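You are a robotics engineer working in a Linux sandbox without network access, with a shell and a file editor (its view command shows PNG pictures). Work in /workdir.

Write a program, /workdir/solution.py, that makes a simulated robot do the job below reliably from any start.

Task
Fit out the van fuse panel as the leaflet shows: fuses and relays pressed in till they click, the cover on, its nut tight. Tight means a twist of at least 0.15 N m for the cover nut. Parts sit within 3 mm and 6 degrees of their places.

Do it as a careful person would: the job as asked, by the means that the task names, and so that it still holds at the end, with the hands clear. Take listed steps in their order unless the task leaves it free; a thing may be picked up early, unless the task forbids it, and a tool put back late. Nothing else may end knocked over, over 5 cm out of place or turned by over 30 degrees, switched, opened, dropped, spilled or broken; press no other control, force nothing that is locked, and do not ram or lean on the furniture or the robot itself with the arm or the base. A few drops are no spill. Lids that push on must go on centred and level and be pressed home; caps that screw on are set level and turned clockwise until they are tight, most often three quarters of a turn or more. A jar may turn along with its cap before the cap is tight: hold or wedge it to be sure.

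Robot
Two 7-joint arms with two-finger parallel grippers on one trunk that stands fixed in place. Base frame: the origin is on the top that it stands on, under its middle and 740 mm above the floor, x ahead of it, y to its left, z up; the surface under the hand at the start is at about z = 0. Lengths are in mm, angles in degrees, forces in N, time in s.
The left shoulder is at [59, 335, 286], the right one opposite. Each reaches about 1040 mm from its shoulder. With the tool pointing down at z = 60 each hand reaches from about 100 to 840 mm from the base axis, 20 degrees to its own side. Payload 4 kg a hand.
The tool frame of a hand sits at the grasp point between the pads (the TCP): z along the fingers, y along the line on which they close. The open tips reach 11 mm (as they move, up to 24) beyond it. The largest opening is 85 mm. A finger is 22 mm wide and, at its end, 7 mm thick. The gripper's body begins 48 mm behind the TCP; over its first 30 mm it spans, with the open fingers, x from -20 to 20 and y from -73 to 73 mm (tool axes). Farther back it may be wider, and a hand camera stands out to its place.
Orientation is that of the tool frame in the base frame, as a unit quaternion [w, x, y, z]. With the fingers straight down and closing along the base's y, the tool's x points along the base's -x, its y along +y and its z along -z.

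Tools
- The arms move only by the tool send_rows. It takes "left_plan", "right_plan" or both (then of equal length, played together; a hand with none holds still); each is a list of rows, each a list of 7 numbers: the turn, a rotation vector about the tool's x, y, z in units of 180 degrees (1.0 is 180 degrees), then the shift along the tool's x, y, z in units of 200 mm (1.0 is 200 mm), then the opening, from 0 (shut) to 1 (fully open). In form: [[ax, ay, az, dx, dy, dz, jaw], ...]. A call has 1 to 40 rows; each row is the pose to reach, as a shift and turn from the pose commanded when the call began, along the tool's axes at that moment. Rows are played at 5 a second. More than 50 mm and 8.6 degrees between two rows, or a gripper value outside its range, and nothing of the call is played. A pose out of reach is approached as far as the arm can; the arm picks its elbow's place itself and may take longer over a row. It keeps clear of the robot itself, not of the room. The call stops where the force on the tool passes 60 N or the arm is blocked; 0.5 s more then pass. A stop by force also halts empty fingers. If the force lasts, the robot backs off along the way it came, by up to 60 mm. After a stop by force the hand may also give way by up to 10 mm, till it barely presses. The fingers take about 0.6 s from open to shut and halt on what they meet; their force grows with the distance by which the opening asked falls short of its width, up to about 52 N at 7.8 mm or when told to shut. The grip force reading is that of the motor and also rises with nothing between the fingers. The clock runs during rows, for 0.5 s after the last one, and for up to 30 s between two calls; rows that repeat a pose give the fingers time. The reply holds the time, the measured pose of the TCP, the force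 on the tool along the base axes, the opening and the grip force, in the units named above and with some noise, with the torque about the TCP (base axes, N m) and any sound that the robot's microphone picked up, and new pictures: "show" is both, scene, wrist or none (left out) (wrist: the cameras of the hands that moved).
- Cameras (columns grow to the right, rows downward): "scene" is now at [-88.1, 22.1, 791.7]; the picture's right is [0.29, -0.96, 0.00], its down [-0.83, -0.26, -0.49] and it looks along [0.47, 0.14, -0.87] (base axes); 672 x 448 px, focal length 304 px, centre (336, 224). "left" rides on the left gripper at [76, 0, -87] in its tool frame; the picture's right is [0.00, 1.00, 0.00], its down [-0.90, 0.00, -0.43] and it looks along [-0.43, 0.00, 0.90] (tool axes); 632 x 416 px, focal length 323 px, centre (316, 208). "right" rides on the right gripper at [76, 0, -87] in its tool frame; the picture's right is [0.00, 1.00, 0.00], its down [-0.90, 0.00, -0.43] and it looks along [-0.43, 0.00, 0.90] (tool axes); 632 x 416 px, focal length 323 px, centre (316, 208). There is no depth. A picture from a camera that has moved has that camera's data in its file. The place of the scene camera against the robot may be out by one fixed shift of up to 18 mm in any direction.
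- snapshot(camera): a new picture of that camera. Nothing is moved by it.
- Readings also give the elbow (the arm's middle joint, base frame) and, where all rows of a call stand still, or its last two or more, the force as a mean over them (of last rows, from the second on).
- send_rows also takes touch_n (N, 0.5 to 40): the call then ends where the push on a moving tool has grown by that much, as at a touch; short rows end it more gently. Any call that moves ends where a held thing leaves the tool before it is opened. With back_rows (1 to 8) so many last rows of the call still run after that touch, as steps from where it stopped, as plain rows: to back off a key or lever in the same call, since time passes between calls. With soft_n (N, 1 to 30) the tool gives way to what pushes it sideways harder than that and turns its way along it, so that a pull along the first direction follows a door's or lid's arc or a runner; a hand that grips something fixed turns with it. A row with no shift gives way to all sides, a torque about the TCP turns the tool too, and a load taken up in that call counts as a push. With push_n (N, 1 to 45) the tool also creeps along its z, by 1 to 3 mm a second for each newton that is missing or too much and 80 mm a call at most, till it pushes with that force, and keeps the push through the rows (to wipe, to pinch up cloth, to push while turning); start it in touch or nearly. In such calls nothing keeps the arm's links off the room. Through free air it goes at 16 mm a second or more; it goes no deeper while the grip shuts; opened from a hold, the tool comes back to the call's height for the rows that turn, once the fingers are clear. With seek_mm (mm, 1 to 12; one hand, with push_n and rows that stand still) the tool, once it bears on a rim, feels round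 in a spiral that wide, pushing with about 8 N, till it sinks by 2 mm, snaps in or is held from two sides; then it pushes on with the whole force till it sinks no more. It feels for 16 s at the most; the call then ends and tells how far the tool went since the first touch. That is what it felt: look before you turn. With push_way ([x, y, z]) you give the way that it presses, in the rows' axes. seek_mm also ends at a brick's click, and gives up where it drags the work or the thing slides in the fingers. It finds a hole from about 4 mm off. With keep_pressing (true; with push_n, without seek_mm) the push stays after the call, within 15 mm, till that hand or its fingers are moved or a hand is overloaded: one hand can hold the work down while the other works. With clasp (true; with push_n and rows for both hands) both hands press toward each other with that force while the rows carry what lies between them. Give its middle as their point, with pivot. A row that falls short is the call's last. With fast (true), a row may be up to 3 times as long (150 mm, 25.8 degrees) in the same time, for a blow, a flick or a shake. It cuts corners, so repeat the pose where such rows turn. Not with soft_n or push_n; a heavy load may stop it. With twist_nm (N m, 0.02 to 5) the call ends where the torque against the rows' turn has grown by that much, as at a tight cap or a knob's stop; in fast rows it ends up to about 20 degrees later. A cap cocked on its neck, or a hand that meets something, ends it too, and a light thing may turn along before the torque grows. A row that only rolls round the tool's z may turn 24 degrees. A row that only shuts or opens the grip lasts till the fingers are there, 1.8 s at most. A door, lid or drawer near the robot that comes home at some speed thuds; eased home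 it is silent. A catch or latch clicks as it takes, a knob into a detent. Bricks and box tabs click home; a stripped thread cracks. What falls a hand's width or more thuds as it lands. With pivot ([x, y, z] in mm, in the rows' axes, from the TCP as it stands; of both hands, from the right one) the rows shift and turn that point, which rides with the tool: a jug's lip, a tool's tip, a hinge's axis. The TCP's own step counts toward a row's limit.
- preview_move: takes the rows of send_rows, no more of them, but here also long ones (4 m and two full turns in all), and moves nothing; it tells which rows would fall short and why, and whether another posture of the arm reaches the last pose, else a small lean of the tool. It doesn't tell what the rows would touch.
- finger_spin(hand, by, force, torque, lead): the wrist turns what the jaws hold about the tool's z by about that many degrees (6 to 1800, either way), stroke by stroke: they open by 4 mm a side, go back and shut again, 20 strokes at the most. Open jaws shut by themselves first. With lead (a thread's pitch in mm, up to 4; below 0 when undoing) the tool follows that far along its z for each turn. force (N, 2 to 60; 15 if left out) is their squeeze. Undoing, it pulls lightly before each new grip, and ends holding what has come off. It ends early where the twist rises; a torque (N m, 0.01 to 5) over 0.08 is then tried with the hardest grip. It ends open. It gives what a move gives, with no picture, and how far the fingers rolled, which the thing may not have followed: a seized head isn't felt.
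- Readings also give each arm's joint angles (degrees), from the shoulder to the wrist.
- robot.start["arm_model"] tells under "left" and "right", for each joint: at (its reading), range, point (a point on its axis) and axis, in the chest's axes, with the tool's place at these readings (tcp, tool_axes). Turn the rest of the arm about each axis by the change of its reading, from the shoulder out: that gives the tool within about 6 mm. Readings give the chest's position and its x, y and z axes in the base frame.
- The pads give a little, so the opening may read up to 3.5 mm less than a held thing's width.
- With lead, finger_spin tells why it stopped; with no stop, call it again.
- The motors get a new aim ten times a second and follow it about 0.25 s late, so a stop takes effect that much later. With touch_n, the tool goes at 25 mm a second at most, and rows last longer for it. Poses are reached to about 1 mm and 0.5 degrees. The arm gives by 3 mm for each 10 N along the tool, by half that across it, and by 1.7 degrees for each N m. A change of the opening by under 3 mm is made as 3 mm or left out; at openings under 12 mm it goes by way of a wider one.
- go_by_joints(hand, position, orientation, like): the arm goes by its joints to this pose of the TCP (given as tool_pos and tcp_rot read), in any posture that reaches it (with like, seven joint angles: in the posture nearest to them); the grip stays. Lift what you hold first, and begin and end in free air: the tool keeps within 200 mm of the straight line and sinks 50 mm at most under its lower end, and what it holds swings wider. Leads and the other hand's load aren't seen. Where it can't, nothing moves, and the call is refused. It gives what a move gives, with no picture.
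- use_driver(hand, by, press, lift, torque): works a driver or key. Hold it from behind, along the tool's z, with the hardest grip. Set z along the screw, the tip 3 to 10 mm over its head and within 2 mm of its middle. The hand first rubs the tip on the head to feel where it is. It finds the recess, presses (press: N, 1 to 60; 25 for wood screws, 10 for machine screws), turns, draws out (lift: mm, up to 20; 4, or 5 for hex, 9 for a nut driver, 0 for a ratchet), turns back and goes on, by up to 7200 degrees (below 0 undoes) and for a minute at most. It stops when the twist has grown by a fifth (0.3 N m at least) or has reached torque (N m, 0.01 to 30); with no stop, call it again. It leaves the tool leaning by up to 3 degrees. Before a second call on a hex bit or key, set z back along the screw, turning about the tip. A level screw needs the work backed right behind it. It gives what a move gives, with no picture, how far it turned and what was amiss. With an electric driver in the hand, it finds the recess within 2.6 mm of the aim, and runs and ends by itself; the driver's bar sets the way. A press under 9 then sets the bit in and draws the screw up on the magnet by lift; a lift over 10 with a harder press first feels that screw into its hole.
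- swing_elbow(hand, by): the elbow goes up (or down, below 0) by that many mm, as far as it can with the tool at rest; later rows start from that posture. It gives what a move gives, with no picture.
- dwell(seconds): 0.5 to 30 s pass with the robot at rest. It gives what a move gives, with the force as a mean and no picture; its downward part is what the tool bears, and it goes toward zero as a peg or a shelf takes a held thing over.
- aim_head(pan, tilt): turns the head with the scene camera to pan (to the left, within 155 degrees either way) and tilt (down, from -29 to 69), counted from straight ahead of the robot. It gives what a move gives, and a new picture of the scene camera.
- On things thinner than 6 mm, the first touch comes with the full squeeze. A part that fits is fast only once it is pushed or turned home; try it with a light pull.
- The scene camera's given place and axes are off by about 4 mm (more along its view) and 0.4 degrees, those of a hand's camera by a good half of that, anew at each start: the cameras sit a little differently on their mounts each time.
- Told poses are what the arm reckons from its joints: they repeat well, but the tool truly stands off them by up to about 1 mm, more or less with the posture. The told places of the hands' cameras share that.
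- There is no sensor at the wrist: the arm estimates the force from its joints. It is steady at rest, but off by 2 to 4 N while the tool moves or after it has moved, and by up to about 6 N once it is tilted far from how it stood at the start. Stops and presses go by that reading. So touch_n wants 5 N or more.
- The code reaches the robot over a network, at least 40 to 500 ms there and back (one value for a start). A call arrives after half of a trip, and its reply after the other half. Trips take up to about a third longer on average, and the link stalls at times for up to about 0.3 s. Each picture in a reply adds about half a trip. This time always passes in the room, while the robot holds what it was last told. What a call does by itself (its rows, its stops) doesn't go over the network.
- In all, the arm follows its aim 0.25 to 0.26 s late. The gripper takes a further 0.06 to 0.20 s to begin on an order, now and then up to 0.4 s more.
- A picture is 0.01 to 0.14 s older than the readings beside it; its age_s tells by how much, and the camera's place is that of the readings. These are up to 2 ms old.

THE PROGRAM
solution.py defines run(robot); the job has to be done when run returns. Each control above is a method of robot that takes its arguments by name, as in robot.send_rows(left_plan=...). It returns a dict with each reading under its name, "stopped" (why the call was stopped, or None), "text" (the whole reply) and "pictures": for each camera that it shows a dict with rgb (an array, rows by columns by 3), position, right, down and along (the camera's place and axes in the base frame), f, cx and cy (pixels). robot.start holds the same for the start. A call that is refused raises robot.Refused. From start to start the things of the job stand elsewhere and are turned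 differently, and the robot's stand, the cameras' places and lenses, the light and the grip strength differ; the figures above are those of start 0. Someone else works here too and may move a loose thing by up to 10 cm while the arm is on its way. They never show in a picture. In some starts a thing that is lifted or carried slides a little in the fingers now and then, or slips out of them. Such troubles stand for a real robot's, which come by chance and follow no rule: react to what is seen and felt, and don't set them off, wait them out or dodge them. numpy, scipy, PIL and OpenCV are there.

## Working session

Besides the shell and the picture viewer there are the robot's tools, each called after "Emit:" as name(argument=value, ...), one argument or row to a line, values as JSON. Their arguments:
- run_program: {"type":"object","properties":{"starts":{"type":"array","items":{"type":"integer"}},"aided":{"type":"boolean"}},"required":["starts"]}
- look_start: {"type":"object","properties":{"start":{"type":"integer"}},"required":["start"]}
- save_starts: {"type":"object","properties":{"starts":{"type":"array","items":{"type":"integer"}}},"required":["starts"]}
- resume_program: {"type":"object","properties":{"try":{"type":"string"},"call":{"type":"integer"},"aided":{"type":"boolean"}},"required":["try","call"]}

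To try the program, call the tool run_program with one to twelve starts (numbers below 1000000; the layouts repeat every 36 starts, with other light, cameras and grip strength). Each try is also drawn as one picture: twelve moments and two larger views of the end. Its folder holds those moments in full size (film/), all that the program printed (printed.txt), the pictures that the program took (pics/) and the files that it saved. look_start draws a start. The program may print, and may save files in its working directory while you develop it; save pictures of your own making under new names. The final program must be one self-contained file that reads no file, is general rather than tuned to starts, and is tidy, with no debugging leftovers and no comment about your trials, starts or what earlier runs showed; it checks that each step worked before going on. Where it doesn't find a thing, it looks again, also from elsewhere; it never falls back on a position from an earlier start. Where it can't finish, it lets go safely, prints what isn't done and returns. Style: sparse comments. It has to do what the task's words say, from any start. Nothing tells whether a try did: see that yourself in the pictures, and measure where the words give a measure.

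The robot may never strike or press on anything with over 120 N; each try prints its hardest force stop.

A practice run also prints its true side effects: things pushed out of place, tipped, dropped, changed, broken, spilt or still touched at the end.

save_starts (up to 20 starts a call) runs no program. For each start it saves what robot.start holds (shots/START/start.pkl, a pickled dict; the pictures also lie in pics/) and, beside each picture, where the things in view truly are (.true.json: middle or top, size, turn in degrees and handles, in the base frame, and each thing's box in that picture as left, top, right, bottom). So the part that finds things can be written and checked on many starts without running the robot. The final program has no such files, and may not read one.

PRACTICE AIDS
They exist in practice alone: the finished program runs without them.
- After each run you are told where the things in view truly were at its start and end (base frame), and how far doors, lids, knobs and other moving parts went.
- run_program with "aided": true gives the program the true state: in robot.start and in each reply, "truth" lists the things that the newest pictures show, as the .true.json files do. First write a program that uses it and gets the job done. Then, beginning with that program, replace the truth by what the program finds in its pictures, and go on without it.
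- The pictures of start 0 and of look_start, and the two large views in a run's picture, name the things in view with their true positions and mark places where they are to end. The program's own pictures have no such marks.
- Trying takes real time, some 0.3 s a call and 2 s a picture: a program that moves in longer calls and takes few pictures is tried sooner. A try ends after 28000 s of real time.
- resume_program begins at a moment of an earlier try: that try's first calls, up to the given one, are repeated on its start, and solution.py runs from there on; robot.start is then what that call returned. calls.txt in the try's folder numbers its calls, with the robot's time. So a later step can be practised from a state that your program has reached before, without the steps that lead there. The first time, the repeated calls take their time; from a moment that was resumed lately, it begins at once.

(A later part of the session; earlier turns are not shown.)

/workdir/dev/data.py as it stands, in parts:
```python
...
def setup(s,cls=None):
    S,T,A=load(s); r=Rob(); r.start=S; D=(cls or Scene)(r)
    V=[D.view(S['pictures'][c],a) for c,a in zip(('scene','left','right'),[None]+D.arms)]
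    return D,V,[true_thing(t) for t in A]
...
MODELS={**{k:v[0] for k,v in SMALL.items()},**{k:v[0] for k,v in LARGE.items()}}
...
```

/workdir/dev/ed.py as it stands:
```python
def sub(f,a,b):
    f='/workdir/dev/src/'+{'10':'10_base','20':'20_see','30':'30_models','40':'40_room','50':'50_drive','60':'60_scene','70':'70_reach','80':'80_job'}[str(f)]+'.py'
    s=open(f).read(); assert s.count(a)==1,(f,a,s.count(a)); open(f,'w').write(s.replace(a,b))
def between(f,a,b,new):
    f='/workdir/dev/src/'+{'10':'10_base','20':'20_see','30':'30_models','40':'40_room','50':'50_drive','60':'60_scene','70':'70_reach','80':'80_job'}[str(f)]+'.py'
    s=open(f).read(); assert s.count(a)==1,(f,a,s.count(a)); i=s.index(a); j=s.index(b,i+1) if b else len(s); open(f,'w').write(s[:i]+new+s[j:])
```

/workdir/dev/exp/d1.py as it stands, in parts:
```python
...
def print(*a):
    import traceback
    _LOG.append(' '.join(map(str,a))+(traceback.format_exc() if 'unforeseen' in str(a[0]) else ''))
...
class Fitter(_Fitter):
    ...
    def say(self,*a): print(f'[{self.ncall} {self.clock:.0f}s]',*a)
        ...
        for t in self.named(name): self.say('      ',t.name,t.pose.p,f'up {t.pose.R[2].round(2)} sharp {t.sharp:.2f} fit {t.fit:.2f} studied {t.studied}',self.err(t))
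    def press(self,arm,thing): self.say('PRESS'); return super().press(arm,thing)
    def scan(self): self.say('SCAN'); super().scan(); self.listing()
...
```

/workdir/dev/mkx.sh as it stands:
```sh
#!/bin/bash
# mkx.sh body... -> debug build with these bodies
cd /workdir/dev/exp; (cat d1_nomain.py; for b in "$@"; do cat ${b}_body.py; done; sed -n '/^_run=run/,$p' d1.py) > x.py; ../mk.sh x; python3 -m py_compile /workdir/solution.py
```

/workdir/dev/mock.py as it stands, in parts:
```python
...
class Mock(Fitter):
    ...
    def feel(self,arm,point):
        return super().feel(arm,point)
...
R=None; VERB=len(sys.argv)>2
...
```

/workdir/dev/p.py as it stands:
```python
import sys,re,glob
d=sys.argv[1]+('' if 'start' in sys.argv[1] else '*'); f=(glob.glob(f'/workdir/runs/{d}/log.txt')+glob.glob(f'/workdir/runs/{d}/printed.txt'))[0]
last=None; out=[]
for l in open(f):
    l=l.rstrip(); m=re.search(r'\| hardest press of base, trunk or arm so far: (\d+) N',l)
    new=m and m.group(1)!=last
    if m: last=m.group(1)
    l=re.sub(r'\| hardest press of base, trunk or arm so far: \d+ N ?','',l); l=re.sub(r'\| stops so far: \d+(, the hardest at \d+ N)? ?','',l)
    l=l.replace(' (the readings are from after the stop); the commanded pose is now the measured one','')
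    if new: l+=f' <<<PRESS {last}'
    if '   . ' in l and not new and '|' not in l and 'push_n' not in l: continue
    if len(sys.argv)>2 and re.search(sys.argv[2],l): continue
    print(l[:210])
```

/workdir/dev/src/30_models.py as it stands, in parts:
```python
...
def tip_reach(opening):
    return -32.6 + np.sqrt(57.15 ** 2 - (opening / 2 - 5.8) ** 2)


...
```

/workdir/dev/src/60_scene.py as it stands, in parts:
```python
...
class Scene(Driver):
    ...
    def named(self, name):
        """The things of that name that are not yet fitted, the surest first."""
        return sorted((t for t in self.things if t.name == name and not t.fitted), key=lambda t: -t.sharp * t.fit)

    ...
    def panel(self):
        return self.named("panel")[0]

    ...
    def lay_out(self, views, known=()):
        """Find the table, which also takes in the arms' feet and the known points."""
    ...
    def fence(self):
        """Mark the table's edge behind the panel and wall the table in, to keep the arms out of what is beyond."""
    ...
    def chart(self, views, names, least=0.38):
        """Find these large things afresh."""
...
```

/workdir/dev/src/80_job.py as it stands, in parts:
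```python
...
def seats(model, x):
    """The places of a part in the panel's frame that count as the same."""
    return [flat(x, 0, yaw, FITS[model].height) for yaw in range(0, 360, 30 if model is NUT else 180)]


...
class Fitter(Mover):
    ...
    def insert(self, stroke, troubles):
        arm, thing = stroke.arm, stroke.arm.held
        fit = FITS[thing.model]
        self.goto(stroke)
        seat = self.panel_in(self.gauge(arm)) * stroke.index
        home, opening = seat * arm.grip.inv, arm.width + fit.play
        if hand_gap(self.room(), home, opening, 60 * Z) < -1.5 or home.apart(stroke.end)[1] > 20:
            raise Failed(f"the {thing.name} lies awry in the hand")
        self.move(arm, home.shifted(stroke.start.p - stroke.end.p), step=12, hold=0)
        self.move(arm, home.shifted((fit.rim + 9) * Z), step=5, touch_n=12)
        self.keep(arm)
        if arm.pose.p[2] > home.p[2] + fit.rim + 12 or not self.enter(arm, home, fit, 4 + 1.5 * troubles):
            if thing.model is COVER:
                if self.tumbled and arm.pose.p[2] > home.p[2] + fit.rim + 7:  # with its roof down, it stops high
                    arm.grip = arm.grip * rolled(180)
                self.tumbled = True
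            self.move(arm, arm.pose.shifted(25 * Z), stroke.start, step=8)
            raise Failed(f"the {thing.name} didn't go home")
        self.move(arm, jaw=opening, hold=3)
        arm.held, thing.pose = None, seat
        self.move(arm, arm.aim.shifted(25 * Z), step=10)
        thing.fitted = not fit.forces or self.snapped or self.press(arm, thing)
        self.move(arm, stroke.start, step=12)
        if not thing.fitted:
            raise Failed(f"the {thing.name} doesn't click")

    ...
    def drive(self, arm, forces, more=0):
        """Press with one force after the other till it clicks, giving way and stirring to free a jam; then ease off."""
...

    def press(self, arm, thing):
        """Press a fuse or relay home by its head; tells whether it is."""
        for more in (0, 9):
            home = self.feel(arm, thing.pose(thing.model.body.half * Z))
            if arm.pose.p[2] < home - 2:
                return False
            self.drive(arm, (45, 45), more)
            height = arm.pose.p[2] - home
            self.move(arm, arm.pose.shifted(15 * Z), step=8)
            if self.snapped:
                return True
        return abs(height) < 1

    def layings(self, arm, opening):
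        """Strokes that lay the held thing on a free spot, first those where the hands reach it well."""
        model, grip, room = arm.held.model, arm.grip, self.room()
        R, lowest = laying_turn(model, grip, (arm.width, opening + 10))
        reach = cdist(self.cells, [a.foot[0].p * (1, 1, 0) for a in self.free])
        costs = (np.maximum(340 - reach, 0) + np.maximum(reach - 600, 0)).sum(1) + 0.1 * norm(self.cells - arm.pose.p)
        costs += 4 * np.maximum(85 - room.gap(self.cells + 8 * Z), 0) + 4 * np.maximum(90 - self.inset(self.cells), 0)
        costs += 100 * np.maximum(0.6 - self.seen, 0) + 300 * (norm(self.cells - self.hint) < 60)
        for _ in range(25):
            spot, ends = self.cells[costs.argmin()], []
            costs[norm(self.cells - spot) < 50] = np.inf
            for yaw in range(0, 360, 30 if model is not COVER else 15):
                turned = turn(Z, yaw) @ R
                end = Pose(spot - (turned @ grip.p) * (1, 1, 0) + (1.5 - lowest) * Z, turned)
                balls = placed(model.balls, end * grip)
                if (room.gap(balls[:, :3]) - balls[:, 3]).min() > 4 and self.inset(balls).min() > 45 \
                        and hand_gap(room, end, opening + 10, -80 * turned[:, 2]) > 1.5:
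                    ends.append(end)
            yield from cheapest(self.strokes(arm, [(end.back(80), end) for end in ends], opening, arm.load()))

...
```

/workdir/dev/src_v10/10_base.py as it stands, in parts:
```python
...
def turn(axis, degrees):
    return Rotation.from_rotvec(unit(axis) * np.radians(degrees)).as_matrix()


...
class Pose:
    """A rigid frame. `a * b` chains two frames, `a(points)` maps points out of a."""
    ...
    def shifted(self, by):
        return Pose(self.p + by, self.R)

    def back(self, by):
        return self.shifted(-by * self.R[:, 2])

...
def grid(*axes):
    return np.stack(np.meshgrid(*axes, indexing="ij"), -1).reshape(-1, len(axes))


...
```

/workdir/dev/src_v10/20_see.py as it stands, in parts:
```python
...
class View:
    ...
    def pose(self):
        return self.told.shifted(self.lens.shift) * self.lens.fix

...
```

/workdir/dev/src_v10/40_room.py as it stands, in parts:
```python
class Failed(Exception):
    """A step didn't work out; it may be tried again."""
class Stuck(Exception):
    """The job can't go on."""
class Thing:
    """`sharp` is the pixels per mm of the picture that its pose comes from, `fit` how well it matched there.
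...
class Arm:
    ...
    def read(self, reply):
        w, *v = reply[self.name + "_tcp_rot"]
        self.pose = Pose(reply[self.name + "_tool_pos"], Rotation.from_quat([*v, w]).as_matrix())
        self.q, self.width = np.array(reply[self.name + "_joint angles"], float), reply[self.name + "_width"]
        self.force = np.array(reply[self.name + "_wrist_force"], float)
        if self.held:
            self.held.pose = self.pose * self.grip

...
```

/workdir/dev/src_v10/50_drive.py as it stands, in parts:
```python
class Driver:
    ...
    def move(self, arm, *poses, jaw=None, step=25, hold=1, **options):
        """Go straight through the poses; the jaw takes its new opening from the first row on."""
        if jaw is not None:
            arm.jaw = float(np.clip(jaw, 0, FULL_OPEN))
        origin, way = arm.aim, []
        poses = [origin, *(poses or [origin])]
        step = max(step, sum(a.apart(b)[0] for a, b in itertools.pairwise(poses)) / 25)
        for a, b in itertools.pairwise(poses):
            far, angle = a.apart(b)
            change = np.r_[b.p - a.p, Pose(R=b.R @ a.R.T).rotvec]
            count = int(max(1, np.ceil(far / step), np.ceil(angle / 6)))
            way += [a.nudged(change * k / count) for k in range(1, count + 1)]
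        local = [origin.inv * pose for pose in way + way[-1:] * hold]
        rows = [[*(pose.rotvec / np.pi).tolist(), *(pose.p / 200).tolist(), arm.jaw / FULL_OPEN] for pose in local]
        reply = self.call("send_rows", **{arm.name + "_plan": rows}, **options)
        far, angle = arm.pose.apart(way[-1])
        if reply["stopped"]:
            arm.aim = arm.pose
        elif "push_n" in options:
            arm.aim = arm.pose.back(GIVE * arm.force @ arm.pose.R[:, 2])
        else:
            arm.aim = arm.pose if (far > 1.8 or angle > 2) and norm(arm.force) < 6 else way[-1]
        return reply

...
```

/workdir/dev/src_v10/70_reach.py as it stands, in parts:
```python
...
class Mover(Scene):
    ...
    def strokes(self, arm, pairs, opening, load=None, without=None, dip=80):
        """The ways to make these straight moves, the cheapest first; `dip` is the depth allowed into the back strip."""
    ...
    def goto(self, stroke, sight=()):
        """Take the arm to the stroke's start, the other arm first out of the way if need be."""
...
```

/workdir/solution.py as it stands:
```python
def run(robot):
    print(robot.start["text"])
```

```bash
cd /workdir/dev; export OMP_NUM_THREADS=1 OPENBLAS_NUM_THREADS=1; cat > e.py <<'EOF'
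from ed import *
sub(80,'''        self.move(arm, arm.aim.shifted(25 * Z), step=10)
        thing.fitted = not fit.forces or self.snapped or self.press(arm, thing)
        self.move(arm, stroke.start, step=12)
''','''        self.move(arm, arm.aim.shifted(25 * Z), stroke.start, step=10)
        thing.fitted = not fit.forces or self.snapped or self.press(thing)
''')
between(80,'    def press(self, arm, thing):','    def layings(','''    def plan_pressing(self, thing, head):
        """The best stroke down to a part's head; fingers that leaned across a fuse would slip off it."""
        ways = [(0, 0), (0, 180), *grid((0, 15, -15, 30, -30), (90, 270))]
        ends = [Pose(head, thing.pose.R @ turn(X, lean) @ turn(Z, yaw) @ DOWN).back(tip_reach(0)) for lean, yaw in ways]
        pairs = [(end.shifted(70 * Z), end) for end in ends]
        options = [stroke for arm in self.arms for stroke in self.strokes(arm, pairs, arm.width, None, thing)]
        if not options:
            raise Failed(f"no hand can press the {thing.name}")
        return min(options, key=lambda stroke: stroke.cost + 4 * abs(ways[stroke.index][0]))

    def press(self, thing):
        """Press a fuse or relay home with shut fingers; tells whether it is."""
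        head = thing.pose(thing.model.body.half * Z)
        stroke = self.plan_pressing(thing, head)
        arm = stroke.arm
        self.goto(stroke)
        for more in (0, 9):
            home = self.feel(arm, head)
            if arm.pose.p[2] > home - 2:
                # First by a set depth: should the part give way, the fingers stop short of the panel.
                self.move(arm, arm.aim.shifted(-GIVE * 36 * Z), step=2, hold=3)
            if arm.force[2] > 18:
                self.drive(arm, (45, 45), more)
            height = arm.pose.p[2] - home
            self.move(arm, arm.pose.shifted(15 * Z), step=8)
            if self.snapped or height < -2:
                break
        self.move(arm, stroke.start, step=12)
        return self.snapped or abs(height) < 1

''')
EOF
python3 e.py; sed -i "s/def press(self,arm,thing): self.say('PRESS'); return super().press(arm,thing)/def press(self,thing): self.say('PRESS'); return super().press(thing)/" exp/d1.py exp/d1_nomain.py; grep -n "def press" exp/*.py mock.py; cat > exp/d8_body.py <<'EOF'
_Fitter8=Fitter
FITS[FUSE]=FITS[FUSE]._replace(forces=(10,)); FITS[RELAY]=FITS[RELAY]._replace(forces=(14,))
class Fitter(_Fitter8):
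    def plan_pressing(self,thing,head):
        s=super().plan_pressing(thing,head); self.say('  plan_pressing',s.arm.name,'way',s.index,f'cost {s.cost:.0f}','tool z',s.end.R[:,2]); return s
    def move(self,arm,*p,**o):
        r=super().move(arm,*p,**o)
        if o.get('step')==2 and o.get('hold')==3: self.say('   depth p',arm.pose.p,'F',arm.force,r['stopped'])
        return r
    def fit(self,name,slot):
        if name=='cover': raise Stuck('enough')
        super().fit(name,slot)
EOF
cat > t41.py <<'EOF'
from data import *
import collections
seen={}
for s in range(36):
    D,V,T=setup(s,Fitter)
    D.lay_out(V); D.chart(V,LARGE)
    if not D.named('panel'): print(s,'no panel'); continue
    D.fence(); out=[]
    for name,x in STEPS[:8]:
        m=MODELS[name]; t=Thing(name,m,D.panel.pose*seats(m,x)[0],1,1); D.things.append(t)
        try: k=D.plan_pressing(t,t.pose(m.body.half*Z)); out.append(f'{k.arm.name[0]}{k.index}:{k.cost:.0f}')
        except Failed: out.append('NONE')
        t.fitted=True
    print(s,D.panel.pose.p.round(),len(D.free),*out,flush=True)
EOF
python3 t41.py; ./mkx.sh d8; grep -nE '^.{121,}$' src/*.py
```

```text
exp/d1.py:55:    def press(self,thing): self.say('PRESS'); return super().press(thing)
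exp/d1_nomain.py:60:    def press(self,thing): self.say('PRESS'); return super().press(thing)
exp/e10.py:48:    def press(self,arm,thing): self.say('PRESS'); return super().press(arm,thing)
exp/e9.py:48:    def press(self,arm,thing): self.say('PRESS'); return super().press(arm,thing)
exp/x.py:60:    def press(self,arm,thing): self.say('PRESS'); return super().press(arm,thing)
0 [316. 257.   0.] 2 l2:24 r2:14 r2:12 r1:9 r1:7 r1:6 l2:12 r1:6
1 [ 198. -150.    0.] 2 l2:11 l2:11 l2:11 l2:12 l2:13 l2:13 l2:11 l1:20
2 [317. 260.   0.] 2 l2:18 r2:15 r2:13 r1:8 r1:7 r1:7 l2:9 r1:7
3 [184. -44.   0.] 2 r1:13 r1:13 l2:12 l2:12 l2:12 l2:12 r1:14 l2:12
4 [319. 253.   0.] 2 l2:20 r2:13 r2:11 r2:10 r1:10 r1:9 l2:10 r1:7
5 [297.  53.   0.] 2 r1:12 r1:13 r1:14 r1:10 r1:10 r1:11 r1:11 r1:12
6 [ 248. -182.    0.] 2 l2:10 l2:11 l2:11 l2:12 l2:13 l2:14 l2:10 l2:16
7 [302.  46.   0.] 2 r1:7 r1:8 r1:8 r1:9 r1:10 r1:10 r1:6 r1:11
8 [ 194. -138.    0.] 2 l2:14 l2:14 l2:13 l2:11 l2:11 l2:11 l2:16 l1:18
9 [321. 258.   0.] 2 l2:22 r2:13 r2:11 r2:10 r1:10 r1:7 l2:13 r1:7
10 [ 240. -152.    0.] 2 l0:13 l2:14 l2:14 l2:16 l2:17 l2:18 l0:13 l2:20
11 [ 249. -244.    0.] 2 l2:11 l2:10 l2:10 l2:10 l2:11 l2:12 l2:11 r6:43
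12 [317. 257.   0.] 2 l2:23 r2:12 r2:11 r2:10 r2:10 r1:8 l2:11 r1:7
13 [322. 252.   0.] 2 l2:20 r2:13 r2:11 r2:9 r2:8 r1:7 l2:11 r1:5
14 [316. 251.   0.] 2 l2:21 r2:12 r2:11 r2:10 r1:9 r1:10 l2:9 r1:7
15 [317. 257.   0.] 2 l2:21 r2:13 r2:11 r2:10 r1:10 r1:8 l2:10 r1:8
16 [ 184. -129.    0.] 2 l2:15 l2:14 l2:13 l2:11 l2:11 l2:11 l2:16 l1:21
17 [ 254. -203.    0.] 2 l2:10 l2:10 l2:10 l2:10 l2:10 l2:10 l2:11 l2:11
18 [ 228. -198.    0.] 2 l2:12 l2:11 l2:11 l2:11 l2:11 l2:12 l2:13 l1:19
19 [ 233. -188.    0.] 2 l2:13 l2:12 l2:11 l2:9 l2:9 l2:9 l2:14 l1:16
20 [ 249. -207.    0.] 2 l2:12 l2:11 l2:10 l2:10 l2:11 l2:11 l2:12 l2:13
21 [309. 250.   0.] 2 r2:15 r2:12 r2:10 r1:9 r1:6 r1:6 l2:11 r1:6
22 [ 176. -251.    0.] 2 l2:13 l2:12 l0:18 l0:41 l7:25 l7:29 l2:15 r10:46
23 [ 244. -206.    0.] 2 l2:11 l2:10 l2:9 l2:9 l2:9 l2:9 l2:12 l2:10
24 [251. 321.   0.] 2 l2:55 r6:15 r1:16 r1:11 r1:9 r1:9 l2:37 r1:16
25 [321. 253.   0.] 2 l2:20 r2:12 r2:11 r2:10 r2:9 r1:8 l2:11 r1:7
26 [ 212. -234.    0.] 2 l2:12 l2:12 l2:11 l2:15 l1:17 l1:17 l2:14 l1:18
27 [321. 256.   0.] 2 l2:19 r2:14 r2:11 r2:9 r2:9 r1:8 l2:10 r1:6
28 [ 194. -237.    0.] 2 l2:12 l2:12 l2:11 l1:17 l1:22 l1:36 l2:12 l1:39
29 [191. 154.   0.] 2 r2:9 r2:8 r2:8 r2:8 r2:8 r2:8 r0:20 r2:9
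30 [ 249. -134.    0.] 2 l2:13 l2:12 l2:11 l2:11 l2:11 l2:11 l2:14 l2:12
31 [ 231. -253.    0.] 2 l2:14 l2:13 l2:11 l2:10 l1:17 l1:16 l2:16 r7:56
32 [305.  61.   0.] 1 l3:24 l3:24 l3:24 l3:23 l3:22 l3:29 l3:25 l1:36
33 [323. 257.   0.] 2 l2:20 r2:16 r2:13 r2:10 r1:10 r1:8 l2:12 r1:7
34 [ 205. -260.    0.] 2 l2:12 l2:12 l2:13 l1:19 l1:22 l1:26 l2:12 r6:95
35 [ 187. -206.    0.] 2 l2:14 l2:13 l2:12 l2:12 l0:19 l1:25 l2:16 l7:26
```

Emit:
run_program(
  starts=[168,22,34,32],
  aided=true,
)

```text
start 168: the program ran to its end; ended at 2652 s after 1030 calls; force stops 1, the hardest at 65 N; side effects: none; picture: runs/062_start168/film.png
truly, at the start (base frame, mm): fuse cover middle [243.0, 125.0, 18.0], turned 57.0 degrees; yellow fuse middle [335.0, 619.0, 5.0], turned -38.0 degrees; green fuse middle [588.0, 432.0, 5.0], turned -74.0 degrees; yellow fuse middle [362.0, 315.0, 5.0], turned -97.0 degrees; orange fuse middle [598.0, 612.0, 5.0], turned -70.0 degrees; red fuse middle [412.0, 210.0, 5.0], turned 47.0 degrees; plug-in relay middle [-45.0, 268.0, 14.0], turned -156.0 degrees; plug-in relay middle [55.0, 84.0, 14.0], turned -166.0 degrees; cover nut middle [491.0, 366.0, 7.0], turned 17.0 degrees; leaflet middle [512.0, 32.0, 133.0], turned -137.0 degrees; brown fuse middle [467.0, 594.0, 20.0], turned -135.0 degrees; fuse holder middle [467.0, 594.0, 8.0], turned -135.0 degrees
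truly, at the end (base frame, mm): fuse cover middle [243.0, 125.0, 18.0], turned 57.0 degrees; yellow fuse middle [261.0, 339.0, 34.0], turned -135.0 degrees; green fuse middle [278.0, 356.0, 34.0], turned -135.0 degrees; yellow fuse middle [295.0, 372.0, 34.0], turned -135.0 degrees; orange fuse middle [227.0, 305.0, 34.0], turned 45.0 degrees; red fuse middle [210.0, 288.0, 34.0], turned 45.0 degrees; blue fuse middle [193.0, 271.0, 34.0], turned 45.0 degrees; plug-in relay middle [164.0, 243.0, 37.0], turned 45.0 degrees; plug-in relay middle [324.0, 400.0, 37.0], turned -135.0 degrees; cover nut middle [491.0, 366.0, 7.0], turned 17.0 degrees; brown fuse middle [467.0, 594.0, 20.0], turned -135.0 degrees; fuse holder middle [467.0, 594.0, 8.0], turned -135.0 degrees
17 retries; Not done: cover, nut, tightening the nut

start 22: the program ran to its end; ended at 3849 s after 1716 calls; force stops 0; side effects: none; picture: runs/062_start22/film.png
truly, at the start (base frame, mm): fuse cover middle [357.0, -332.0, 18.0], turned -88.0 degrees; yellow fuse middle [131.0, -59.0, 17.0], turned 105.0 degrees; green fuse middle [332.0, 56.0, 5.0], turned -30.0 degrees; yellow fuse middle [310.0, 117.0, 5.0], turned -42.0 degrees; orange fuse middle [362.0, -137.0, 5.0], turned -12.0 degrees; red fuse middle [291.0, 279.0, 5.0], turned -56.0 degrees; blue fuse middle [225.0, -35.0, 5.0], turned -135.0 degrees; plug-in relay middle [-23.0, -448.0, 14.0], turned -179.0 degrees; plug-in relay middle [61.0, -577.0, 14.0], turned 66.0 degrees; cover nut middle [238.0, 60.0, 7.0], turned 159.0 degrees; leaflet middle [572.0, -319.0, 133.0], turned -88.0 degrees
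truly, at the end (base frame, mm): fuse cover middle [324.0, -423.0, 18.0], turned -89.0 degrees; yellow fuse middle [195.0, -178.0, 34.0], turned 90.0 degrees; green fuse middle [195.0, -202.0, 35.0], turned -90.0 degrees; yellow fuse middle [195.0, -226.0, 34.0], turned 90.0 degrees; orange fuse middle [195.0, -274.0, 34.0], turned 90.0 degrees; red fuse middle [195.0, -298.0, 35.0], turned -90.0 degrees; blue fuse middle [195.0, -322.0, 34.0], turned 90.0 degrees; plug-in relay middle [195.0, -138.0, 37.0], turned -90.0 degrees; plug-in relay middle [195.0, -362.0, 37.0], turned 90.0 degrees; cover nut middle [238.0, 60.0, 7.0], turned 159.0 degrees; relay holder middle [160.0, -510.0, 8.0], turned -90.0 degrees; brown fuse middle [160.0, 100.0, 20.0], turned -90.0 degrees; fuse holder middle [160.0, 100.0, 8.0], turned -90.0 degrees
32 retries; Not done: cover, nut, tightening the nut

start 34: the program ran to its end; ended at 2807 s after 1202 calls; force stops 1, the hardest at 60 N; side effects: none; picture: runs/062_start34/film.png
truly, at the start (base frame, mm): fuse cover middle [379.0, -185.0, 18.0], turned 103.0 degrees; yellow fuse middle [276.0, -45.0, 5.0], turned 36.0 degrees; green fuse middle [112.0, 152.0, 5.0], turned -112.0 degrees; yellow fuse middle [7.0, -95.0, 5.0], turned -59.0 degrees; orange fuse middle [16.0, 119.0, 5.0], turned 77.0 degrees; red fuse middle [330.0, 224.0, 5.0], turned 134.0 degrees; blue fuse middle [15.0, 199.0, 5.0], turned -84.0 degrees; plug-in relay middle [275.0, -269.0, 14.0], turned 76.0 degrees; plug-in relay middle [294.0, -376.0, 14.0], turned -89.0 degrees; cover nut middle [274.0, 44.0, 7.0], turned -32.0 degrees; leaflet middle [560.0, -179.0, 133.0], turned -88.0 degrees
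truly, at the end (base frame, mm): fuse cover middle [379.0, -185.0, 18.0], turned 103.0 degrees; yellow fuse middle [195.0, -178.0, 34.0], turned -90.0 degrees; green fuse middle [195.0, -202.0, 34.0], turned 90.0 degrees; yellow fuse middle [195.0, -226.0, 34.0], turned 90.0 degrees; orange fuse middle [195.0, -274.0, 34.0], turned 90.0 degrees; red fuse middle [195.0, -298.0, 38.0], turned 90.0 degrees; blue fuse middle [15.0, 199.0, 5.0], turned -84.0 degrees; plug-in relay middle [275.0, -269.0, 14.0], turned 76.0 degrees; plug-in relay middle [294.0, -376.0, 14.0], turned -89.0 degrees; cover nut middle [274.0, 44.0, 7.0], turned -32.0 degrees; relay holder middle [160.0, -510.0, 8.0], turned -90.0 degrees
26 retries; Not done: red fuse at 48 mm, blue fuse at 72 mm, relay at -112 mm, relay at 112 mm, cover, nut, tightening the nut

start 32: the program ran to its end; ended at 885 s after 315 calls; force stops 1, the hardest at 60 N; side effects: none; picture: runs/062_start32/film.png
truly, at the start (base frame, mm): fuse cover middle [493.0, -84.0, 18.0], turned 7.0 degrees; yellow fuse middle [848.0, -4.0, 5.0], turned 152.0 degrees; green fuse middle [499.0, 222.0, 5.0], turned -135.0 degrees; yellow fuse middle [552.0, 25.0, 5.0], turned 122.0 degrees; orange fuse middle [756.0, 166.0, 5.0], turned -21.0 degrees; red fuse middle [715.0, -38.0, 5.0], turned 110.0 degrees; blue fuse middle [832.0, 62.0, 5.0], turned 143.0 degrees; plug-in relay middle [249.0, -144.0, 14.0], turned -150.0 degrees; plug-in relay middle [179.0, 254.0, 14.0], turned -30.0 degrees; cover nut middle [413.0, 187.0, 7.0], turned -80.0 degrees
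truly, at the end (base frame, mm): fuse cover middle [493.0, -84.0, 18.0], turned 7.0 degrees; yellow fuse middle [324.0, 55.0, 34.0], turned 0.0 degrees; green fuse middle [348.0, 55.0, 34.0], turned 0.0 degrees; yellow fuse middle [372.0, 55.0, 34.0], turned 0.0 degrees; orange fuse middle [276.0, 55.0, 34.0], turned 0.0 degrees; red fuse middle [252.0, 55.0, 34.0], turned 0.0 degrees; blue fuse middle [228.0, 55.0, 34.0], turned 0.0 degrees; plug-in relay middle [412.0, 54.0, 37.0], turned 0.0 degrees; plug-in relay middle [188.0, 54.0, 37.0], turned 0.0 degrees; cover nut middle [413.0, 187.0, 7.0], turned -80.0 degrees; brown fuse middle [650.0, 90.0, 20.0], turned -180.0 degrees; fuse holder middle [650.0, 90.0, 8.0], turned -180.0 degrees
2 retries; Not done: cover, nut, tightening the nut
```

```bash
cd /workdir; cat dev/src/[1-8]*.py > solution.py; for s in 168 22 34 32; do echo "== $s"; grep "trying again" runs/062_start$s/log.txt | sort | uniq -c; done; python3 dev/p.py 062_start34 'park|panel_in|width|look_at|fix|hand_over|gauge [a-z]+ w' | awk '/FIT/{f=1} f' | sed -E 's/ +/ /g; s/stopped in row [0-9]+ \([a-z]+ hand\)//; s/send_rows //' | cut -c1-130 | head -130
```

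```text
== 168
      1 go_by_joints was refused: it found no way there; nothing moved; trying again
      1 the blue fuse doesn't click; trying again
      2 the green fuse doesn't click; trying again
      3 the orange fuse doesn't click; trying again
      9 the yellow fuse doesn't click; trying again
      1 the yellow fuse lies awry in the hand; trying again
== 22
      1 something fell from the left hand; trying again
      1 something fell from the right hand; trying again
      2 the blue fuse doesn't click; trying again
      9 the orange fuse doesn't click; trying again
     15 the red fuse doesn't click; trying again
      4 the yellow fuse doesn't click; trying again
== 34
      4 the orange fuse doesn't click; trying again
      1 the red fuse didn't go home; trying again
     19 the red fuse doesn't click; trying again
      2 the yellow fuse doesn't click; trying again
== 32
      1 something fell from the left hand; trying again
      1 the yellow fuse wasn't where the fingers went; trying again
[25 93s] === FIT yellow fuse -72
[27 97s] STUDY yellow fuse [278.97 -39.27 4.45]
[29 99s] yellow fuse [279.99 -39.74 4.45] up [1. 0. 0.] sharp 1.72 fit 0.71 studied True d [9.13 8.99 0. ] yaw -160.0
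[29 99s] yellow fuse [ 3.67 -91.09 4.45] up [1. 0. 0.] sharp 0.32 fit 0.60 studied False d [-0.06 -1.54 0. ] yaw 0.3
[31 102s] grasp yellow fuse right cost 28 tilt 0 open 43 sharp 1.72 fit 0.71 up [1. 0. 0.] [279.99 -39.74 4.45] d [9.13 8.99 0. ] 
[44 128s] insert left
[52 148s] . left {'touch_n': 7} p [ 194.3 -178.1 73.9] F [ 0.6 -1. 1.1] w 8.8 | : touch
[53 150s] . left {'push_n': 10} p [ 194.3 -178.2 73.5] F [-0.2 2.4 9.9] w 8.8 |
[54 152s] . left {'push_n': 3} p [ 194.3 -178.1 73.5] F [0.3 0. 3.6] w 8.8 |
[56 156s] PRESS
[56 156s] plan_pressing left way 2 cost 0 tool z [-0. 0. -1.]
[59 162s] . left {'touch_n': 8} p [ 194.7 -178.9 79.3] F [ 0. -0.2 0.3] w 0.0 | : touch
[60 164s] . left {} p [ 194.9 -179.8 74.9] F [-0.2 3.1 10.6] w 0.0 | heard: snap
[60 164s] depth p [ 194.9 -179.8 74.9] F [-0.2 3.1 10.6] None
[62 168s] done
[62 168s] === FIT green fuse -48
[69 187s] STUDY green fuse [115.37 157.27 4.45]
[75 202s] green fuse [115.82 157.25 4.45] up [-1. 0. 0.] sharp 1.72 fit 0.88 studied True d [ 1.44 -0.64 0. ] yaw -6.2
[78 208s] grasp green fuse right cost 146 tilt 15 open 40 sharp 1.72 fit 0.88 up [-1. 0. 0.] [115.82 157.25 4.45] d [ 1.44 -0.64 0
[92 238s] insert left
[101 262s] . left {'touch_n': 7} p [ 194.7 -201.3 76.5] F [ 0.4 -0.4 0.5] w 29.0 | : touch
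[102 264s] . left {'push_n': 21} p [ 194.8 -203.4 71. ] F [ 0.2 6.1 20.6] w 28.7 |
[103 266s] . left {'push_n': 10} p [ 194.8 -203.4 71. ] F [ 0.6 3.2 10.2] w 28.7 |
[104 268s] . left {'push_n': 3} p [ 194.8 -203.3 71. ] F [0.9 0. 3.5] w 28.7 |
[106 272s] PRESS
[106 272s] plan_pressing left way 1 cost 1 tool z [-0. 0. -1.]
[109 279s] . left {'touch_n': 8} p [ 194.7 -202.7 79. ] F [ 0.9 -0.1 0.3] w 0.0 | : touch
[110 281s] depth p [ 194.7 -205. 79.4] F [ 0.6 3.5 18.8] None
[111 283s] . left {'push_n': 45} p [ 194.7 -205.9 74.5] F [-0.5 10.8 45.7] w 0.0 | heard: snap
[112 285s] . left {'push_n': 3} p [ 195. -203.8 74.6] F [ 0.3 -1.9 3.6] w 0.0 |
[114 289s] done
[114 289s] === FIT yellow fuse -24
[117 293s] grasp yellow fuse left cost 77 tilt 15 open 43 sharp 1.56 fit 0.96 up [1. 0. 0.] [ 3.17 -89.29 4.45] d [-0.55 0.27 0. ]
[129 324s] insert right
[134 337s] . right {'touch_n': 7} p [ 199.6 -226.5 75.6] F [-0.3 1. -2.2] w 8.8 | : touch
[135 339s] . right {'push_n': 10} p [ 199.9 -226.4 73.8] F [-0.6 -1. 9.9] w 8.8 |
[136 341s] . right {'push_n': 3} p [ 199.9 -226.4 73.8] F [-0.6 -0.8 2.9] w 8.8 |
[138 345s] PRESS
[138 345s] plan_pressing left way 2 cost 14 tool z [-0. 0. -1.]
[142 358s] . left {'touch_n': 8} p [ 195.1 -226.5 80.9] F [ 0.9 -0.4 0.7] w 0.0 | : touch
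[143 360s] depth p [ 195.2 -228.3 79.9] F [ 0.6 1.4 15.3] None
[146 366s] . left {'touch_n': 8} p [ 194.9 -226.2 79.9] F [0.2 0.3 1.3] w 0.0 | : touch
[147 368s] depth p [ 195.1 -227.8 79.4] F [-0.5 2.5 17.1] None
the yellow fuse doesn't click; trying again
[151 378s] STUDY yellow fuse [ 195.13 -226.24 40.66]
[157 398s] yellow fuse [ 194.93 -226.15 48.7 ] up [-0.02 -0.01 1. ] sharp 1.79 fit 0.77 studied True d [-1.07 -0.15 3.35] yaw 0.6
[159 404s] grasp yellow fuse left cost 1 tilt 1 open 43 sharp 1.79 fit 0.77 up [-0. -0. 1.] [ 194.93 -226.15 48.7 ] d [-1.07 -0.15
[163 413s] insert left
[168 421s] . left {'touch_n': 7} p [ 194.9 -225.9 69.7] F [ 2.3 -0.9 1.4] w 29.0 | : touch
[169 423s] . left {'push_n': 21} p [ 195. -226.6 65. ] F [ 1.4 6.4 20.4] w 29.0 |
[170 425s] . left {'push_n': 10} p [ 195. -226.6 65. ] F [ 2.2 2.5 10.4] w 29.0 |
[171 427s] . left {'push_n': 3} p [ 195. -226.5 65. ] F [ 4.2 -0.3 4.3] w 29.0 |
[173 432s] PRESS
[173 432s] plan_pressing left way 1 cost 1 tool z [-0. 0. -1.]
[176 438s] . left {'touch_n': 8} p [ 194.7 -227.1 79.3] F [ 0.9 -0.2 1.4] w 0.0 | : touch
[177 440s] depth p [ 194.6 -229. 79.3] F [ 0.8 1.9 16.4] None
[180 446s] . left {'touch_n': 8} p [ 194.3 -227. 79.4] F [ 1.6 -0.3 0.3] w 0.0 | : touch
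[181 449s] depth p [ 194.2 -229.5 79.4] F [-0.2 2.2 16.5] None
the yellow fuse doesn't click; trying again
[185 456s] STUDY yellow fuse [ 194.6 -225.99 40.66]
[197 484s] yellow fuse [ 195.81 -226.46 45.39] up [ 0.06 -0.02 1. ] sharp 1.82 fit 0.69 studied True d [-0.19 -0.46 1.04] yaw 1.9
[201 498s] grasp yellow fuse left cost 2 tilt 1 open 43 sharp 1.82 fit 0.69 up [ 0.1 -0. 1. ] [ 195.81 -226.46 45.39] d [-0.19 -0.
[205 508s] insert left
[207 509s] gauge left SLID [0.65 0. 0.46] [-0. 4. 0.] w 29.0 | true shift [0.9 0.31 0.44] down [-0.06 -0. 1. ]
[210 516s] . left {'touch_n': 7} p [ 195.3 -226. 67.6] F [ 1.2 -0.4 -2. ] w 29.0 | : touch
[211 518s] . left {'push_n': 10} p [ 195.2 -226.6 64.6] F [1.1 3.9 9.8] w 29.0 |
[212 520s] . left {'push_n': 3} p [ 195.2 -226.6 64.6] F [1.3 0.9 3.1] w 29.0 |
[214 524s] PRESS
[214 524s] plan_pressing left way 0 cost 2 tool z [-0. 0. -1.]
[217 530s] . left {'touch_n': 8} p [ 194.9 -226.5 80.9] F [1.4 0.1 0.9] w 0.0 | : touch
[218 532s] depth p [ 194.9 -227.6 80. ] F [ 0.5 1.3 15.3] None
[221 538s] . left {'touch_n': 8} p [ 195.2 -226.7 80.1] F [1.6 1. 1.6] w 0.0 | : touch
[222 541s] depth p [ 195.2 -228.7 79.7] F [ 0.1 3. 18.5] None
[223 542s] . left {'push_n': 45} p [ 194.8 -228.1 75. ] F [ 0.7 -0.3 1.2] w 0.0 | heard: snap | : the force on the tool passed its
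[225 545s] done
[225 545s] === FIT orange fuse 24
[231 562s] grasp orange fuse right cost 37 tilt 0 open 48 sharp 1.64 fit 0.84 up [1. 0. 0.] [ 14.49 112.67 4.45] d [-0.09 -0.14 0.
[244 598s] insert left
[256 624s] . left {'touch_n': 7} p [ 195.2 -273.9 72.5] F [ 1. -0.2 1.2] w 28.7 | : touch
[257 626s] . left {'push_n': 10} p [ 195.2 -274. 72.1] F [ 0.5 3.2 10.1] w 28.7 
[258 628s] . left {'push_n': 3} p [ 195.2 -273.9 72.1] F [0.9 0.3 3.7] w 28.7 
[260 632s] PRESS
[260 632s] plan_pressing left way 0 cost 1 tool z [-0. 0. -1.]
[263 639s] . left {'touch_n': 8} p [ 194.6 -274.9 80.4] F [1. 0.5 0.1] w 0.0 | : touch
[264 641s] depth p [ 194.9 -276.5 79.4] F [ 0.4 3. 14.4] None
[267 647s] . left {'touch_n': 8} p [ 194.8 -273.8 79.1] F [0.2 0.4 1.4] w 0.0 | : touch
[268 649s] depth p [ 195.3 -275.6 78.9] F [ 0.1 3. 15.4] None
the orange fuse doesn't click; trying again
[275 658s] STUDY orange fuse [ 194.71 -273.95 40.63]
[284 676s] orange fuse [ 195.28 -274.11 44.8 ] up [-0.01 -0.02 1. ] sharp 1.78 fit 0.83 studied True d [ 0.28 -0.11 0.45] yaw -0.3
[287 682s] grasp orange fuse left cost 3 tilt 1 open 43 sharp 1.78 fit 0.83 up [-0. -0. 1.] [ 195.28 -274.11 44.8 ] d [ 0.28 -0.11
[291 692s] insert left
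[296 700s] . left {'touch_n': 7} p [ 194.9 -273.8 64.7] F [ 0.8 -0.9 -2.8] w 28.7 | : touch
[297 702s] . left {'push_n': 10} p [ 194.8 -273.9 63.9] F [ 0.1 4.6 10.2] w 28.7 
[298 704s] . left {'push_n': 3} p [ 194.8 -273.9 63.9] F [0.6 1.4 3.3] w 28.7 
[300 709s] PRESS
[300 709s] plan_pressing left way 1 cost 3 tool z [-0. 0. -1.]
[303 715s] . left {'touch_n': 8} p [ 195.1 -274.4 80.2] F [ 1.6 -1.9 1. ] w 0.0 | : touch
[304 717s] depth p [ 195.3 -275.3 79.4] F [ 1. 0.4 12.9] None
[307 723s] . left {'touch_n': 8} p [ 194.8 -275.1 79.2] F [ 1.7 -0.2 0.2] w 0.0 | : touch
[308 726s] depth p [ 195.1 -276.9 79. ] F [ 1.4 2.3 15.1] None
the orange fuse doesn't click; trying again
[313 740s] STUDY orange fuse [ 194.81 -274.04 40.63]
[321 758s] orange fuse [ 195.28 -273.79 45.43] up [-0.02 0.05 1. ] sharp 1.79 fit 0.75 studied True d [0.28 0.21 1.08] yaw -0.1
[323 762s] grasp orange fuse left cost 5 tilt 3 open 43 sharp 1.79 fit 0.75 up [-0. 0. 1.] [ 195.28 -273.79 45.43] d [0.28 0.21 1.
[327 772s] insert left
[332 780s] . left {'touch_n': 7} p [ 195.1 -274.3 65.2] F [ 1.7 -1.7 0.3] w 29.0 | : touch
[333 782s] . left {'push_n': 10} p [ 195.4 -274.5 64.9] F [0.6 2.5 9.9] w 29.0 
[334 784s] . left {'push_n': 3} p [ 195.4 -274.5 64.9] F [ 1.6 -0.2 4.2] w 29.0 
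[336 789s] PRESS
[336 789s] plan_pressing left way 0 cost 11 tool z [-0. 0. -1.]
[339 795s] . left {'touch_n': 8} p [ 194.5 -274.3 80. ] F [1.1 0.3 1.4] w 0.0 | : touch
[340 797s] depth p [ 194.9 -275.7 79.3] F [ 0.5 1.7 14.6] None
[343 803s] . left {'touch_n': 8} p [ 195. -274.3 79.2] F [0.2 0.1 1.3] w 0.0 | : touch
[344 806s] depth p [ 195.3 -276.2 78.9] F [-0.4 2.6 15.3] None
the orange fuse doesn't click; trying again
[350 822s] STUDY orange fuse [ 194.66 -273.85 40.63]
[358 842s] orange fuse [ 195.94 -274.54 45.07] up [-0.02 -0. 1. ] sharp 1.83 fit 0.73 studied True d [-0.06 -0.54 0.72] yaw 0.3
[362 856s] grasp orange fuse left cost 0 tilt 0 open 43 sharp 1.83 fit 0.73 up [-0. -0. 1.] [ 195.94 -274.54 45.07] d [-0.06 -0.54
[366 866s] insert left
[371 875s] . left {'touch_n': 7} p [ 195. -273.7 63.7] F [ 0.7 -1.2 -0.5] w 28.7 | : touch
[372 877s] . left {'push_n': 10} p [ 195. -273.7 63.3] F [0.6 3. 9.5] w 28.7 
[373 879s] . left {'push_n': 3} p [ 195. -273.7 63.3] F [1.3 0.3 3.2] w 28.7 
[375 883s] PRESS
[375 883s] plan_pressing left way 0 cost 1 tool z [-0. 0. -1.]
[378 890s] . left {'touch_n': 8} p [ 194.6 -275.2 80.1] F [ 1.8 -0.3 -0.3] w 0.0 | : touch
[379 892s] depth p [ 195.1 -277.2 79.4] F [ 1.3 2.4 13.2] None
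[382 898s] . left {'touch_n': 8} p [ 194.7 -275. 79.2] F [1.9 0.3 0.4] w 0.0 | : touch
[383 900s] depth p [ 195.2 -276.7 78.8] F [ 0.4 3.4 15.6] None
the orange fuse doesn't click; trying again
```

```bash
cd /workdir; python3 - <<'EOF'
import re,glob,numpy as np,collections
rows=[]
for f in sorted(glob.glob('runs/062_start*/log.txt')):
    L=open(f).read().split('\n'); 
    for i,l in enumerate(L):
        if "{'touch_n': 8}" in l and 'w 0.0' in l:
            z0=float(re.search(r'p \[\s*\S+\s+\S+\s+(\S+?)\s*\]',l).group(1))
            for j in range(i+1,i+4):
                if 'depth p' in L[j]:
                    m=re.search(r'p \[\s*(\S+)\s+(\S+)\s+(\S+?)\s*\] F \[\s*(\S+)\s+(\S+)\s+(\S+?)\s*\]',L[j]); z=float(m.group(3)); F=float(m.group(6))
                    snap=any('snap' in x for x in L[i+1:j]); nxt=[]
                    for x in L[j+1:j+5]:
                        if "touch_n" in x or 'done' in x or 'again' in x: break
                        if "'push_n': 45" in x: nxt.append(('snap' if 'snap' in x else '-')+('STOP'+re.search(r'limit at (\d+)',x).group(1) if 'limit at' in x else '')+('BLOCK' if 'blocked' in x else ''))
                    rows.append((f.split('start')[1][:3],round(z0-z,1),F,snap,nxt)); break
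c=collections.Counter((r[0],r[3],tuple(r[4])) for r in rows)
for k,v in sorted(c.items()): 
    s=[r for r in rows if (r[0],r[3],tuple(r[4]))==k]
    print(k,v,'sunk',min(r[1] for r in s),max(r[1] for r in s),'F',min(r[2] for r in s),max(r[2] for r in s))
EOF
grep -h plan_pressing runs/062_start*/log.txt | awk '{print $4,$6}' | sort | uniq -c; grep -h "passed its limit" runs/062_start*/log.txt | cut -c1-200
```

```text
('168', False, ()) 33 sunk -0.1 1.1 F 10.9 17.6
('168', False, ('snap',)) 2 sunk 0.4 3.2 F 18.7 21.6
('168', True, ()) 5 sunk 2.6 5.9 F 10.9 21.7
('22/', False, ()) 61 sunk -0.3 3.1 F 13.0 18.0
('22/', False, ('-', 'snap')) 1 sunk 0.0 0.0 F 19.0 19.0
('22/', False, ('snap',)) 4 sunk 0.3 1.4 F 18.4 30.1
('22/', True, ()) 1 sunk 4.1 4.1 F 11.9 11.9
('32/', False, ('snap',)) 4 sunk 0.4 2.2 F 19.9 24.3
('32/', False, ('snapSTOP60',)) 1 sunk 1.1 1.1 F 19.2 19.2
('32/', True, ()) 3 sunk 4.1 4.9 F 10.7 17.4
('34/', False, ()) 51 sunk -0.3 1.0 F 12.3 17.1
('34/', False, ('snap',)) 1 sunk -0.4 -0.4 F 18.8 18.8
('34/', False, ('snapSTOP60',)) 1 sunk 0.4 0.4 F 18.5 18.5
('34/', True, ()) 2 sunk 1.5 4.4 F 10.6 19.4
     24 left 0
     34 left 1
      8 left 2
      8 left 3
      1 left 7
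      7 right 0
      7 right 1
      3 right 2
      1 right 3
      1 right 6
      1 right 7
      1 right 9
[656 1764s]    . send_rows right {'push_n': 45} p [262.6 339.3  75.1] F [-1.1 -0.5  1.5] w 0.0 | heard: snap | stops so far: 1, the hardest at 65 N | stopped in row 3 (right hand): the force on the to
[58 171s]    . send_rows left {'push_n': 45} p [371.7  55.8  75. ] F [ 1.  -0.7  0.3] w 0.0 | heard: snap | stops so far: 1, the hardest at 60 N | stopped in row 3 (left hand): the force on the tool p
[223 542s]    . send_rows left {'push_n': 45} p [ 194.8 -228.1   75. ] F [ 0.7 -0.3  1.2] w 0.0 | heard: snap | stops so far: 1, the hardest at 60 N | stopped in row 4 (left hand): the force on the to
```

```bash
cd /workdir/dev; cat > e.py <<'EOF'
from ed import *
sub(80,'''                self.move(arm, arm.aim.shifted(-GIVE * 36 * Z), step=2, hold=3)
            if arm.force[2] > 18:
''','''                self.move(arm, arm.aim.shifted(-15 * Z), step=2, hold=3)
            if arm.pose.p[2] > home - 2:
''')
EOF
python3 e.py; sed -n '/def press/,/def layings/p' src/80_job.py; cat >> exp/d8_body.py <<'EOF'
    def tries(self,most):
        return super().tries(10 if most==40 else most)
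EOF
./mkx.sh d8
```

```text
    def press(self, thing):
        """Press a fuse or relay home with shut fingers; tells whether it is."""
        head = thing.pose(thing.model.body.half * Z)
        stroke = self.plan_pressing(thing, head)
        arm = stroke.arm
        self.goto(stroke)
        for more in (0, 9):
            home = self.feel(arm, head)
            if arm.pose.p[2] > home - 2:
                # First by a set depth: should the part give way, the fingers stop short of the panel.
                self.move(arm, arm.aim.shifted(-15 * Z), step=2, hold=3)
            if arm.pose.p[2] > home - 2:
                self.drive(arm, (45, 45), more)
            height = arm.pose.p[2] - home
            self.move(arm, arm.pose.shifted(15 * Z), step=8)
            if self.snapped or height < -2:
                break
        self.move(arm, stroke.start, step=12)
        return self.snapped or abs(height) < 1

    def layings(self, arm, opening):
```

Emit:
run_program(
  starts=[168,34],
  aided=true,
)

```text
start 168: the program ran to its end; ended at 1098 s after 403 calls; force stops 1, the hardest at 98 N; side effects: none; picture: runs/063_start168/film.png
truly, at the start (base frame, mm): fuse cover middle [243.0, 125.0, 18.0], turned 57.0 degrees; yellow fuse middle [335.0, 619.0, 5.0], turned -38.0 degrees; green fuse middle [588.0, 432.0, 5.0], turned -74.0 degrees; yellow fuse middle [362.0, 315.0, 5.0], turned -97.0 degrees; orange fuse middle [598.0, 612.0, 5.0], turned -70.0 degrees; red fuse middle [412.0, 210.0, 5.0], turned 47.0 degrees; plug-in relay middle [-45.0, 268.0, 14.0], turned -156.0 degrees; plug-in relay middle [55.0, 84.0, 14.0], turned -166.0 degrees; cover nut middle [491.0, 366.0, 7.0], turned 17.0 degrees; leaflet middle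 [512.0, 32.0, 133.0], turned -137.0 degrees; brown fuse middle [467.0, 594.0, 20.0], turned -135.0 degrees; fuse holder middle [467.0, 594.0, 8.0], turned -135.0 degrees
truly, at the end (base frame, mm): fuse cover middle [243.0, 125.0, 18.0], turned 57.0 degrees; yellow fuse middle [260.0, 339.0, 34.0], turned 45.0 degrees; green fuse middle [278.0, 356.0, 34.0], turned -135.0 degrees; yellow fuse middle [295.0, 372.0, 34.0], turned -135.0 degrees; orange fuse middle [227.0, 305.0, 34.0], turned 45.0 degrees; red fuse middle [210.0, 288.0, 34.0], turned 45.0 degrees; blue fuse middle [193.0, 271.0, 34.0], turned 45.0 degrees; plug-in relay middle [164.0, 243.0, 37.0], turned 45.0 degrees; plug-in relay middle [324.0, 400.0, 37.0], turned -135.0 degrees; cover nut middle [491.0, 366.0, 7.0], turned 17.0 degrees; brown fuse middle [467.0, 594.0, 20.0], turned -135.0 degrees; fuse holder middle [467.0, 594.0, 8.0], turned -135.0 degrees
0 retries; Not done: cover, nut, tightening the nut

start 34: the program ran to its end; ended at 987 s after 407 calls; force stops 0; side effects: none; picture: runs/063_start34/film.png
truly, at the start (base frame, mm): fuse cover middle [379.0, -185.0, 18.0], turned 103.0 degrees; yellow fuse middle [276.0, -45.0, 5.0], turned 36.0 degrees; green fuse middle [112.0, 152.0, 5.0], turned -112.0 degrees; yellow fuse middle [7.0, -95.0, 5.0], turned -59.0 degrees; orange fuse middle [16.0, 119.0, 5.0], turned 77.0 degrees; red fuse middle [330.0, 224.0, 5.0], turned 134.0 degrees; blue fuse middle [15.0, 199.0, 5.0], turned -84.0 degrees; plug-in relay middle [275.0, -269.0, 14.0], turned 76.0 degrees; plug-in relay middle [294.0, -376.0, 14.0], turned -89.0 degrees; cover nut middle [274.0, 44.0, 7.0], turned -32.0 degrees; leaflet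 middle [560.0, -179.0, 133.0], turned -88.0 degrees
truly, at the end (base frame, mm): fuse cover middle [379.0, -185.0, 18.0], turned 103.0 degrees; yellow fuse middle [195.0, -178.0, 34.0], turned -90.0 degrees; green fuse middle [195.0, -202.0, 34.0], turned 90.0 degrees; yellow fuse middle [195.0, -226.0, 34.0], turned -90.0 degrees; orange fuse middle [195.0, -274.0, 34.0], turned 90.0 degrees; red fuse middle [195.0, -298.0, 34.0], turned 90.0 degrees; blue fuse middle [194.0, -322.0, 34.0], turned 90.0 degrees; plug-in relay middle [195.0, -139.0, 38.0], turned -90.0 degrees; plug-in relay middle [194.0, -362.0, 37.0], turned 90.0 degrees; cover nut middle [274.0, 44.0, 7.0], turned -32.0 degrees; relay holder middle [160.0, -510.0, 8.0], turned -90.0 degrees
2 retries; Not done: cover, nut, tightening the nut
```

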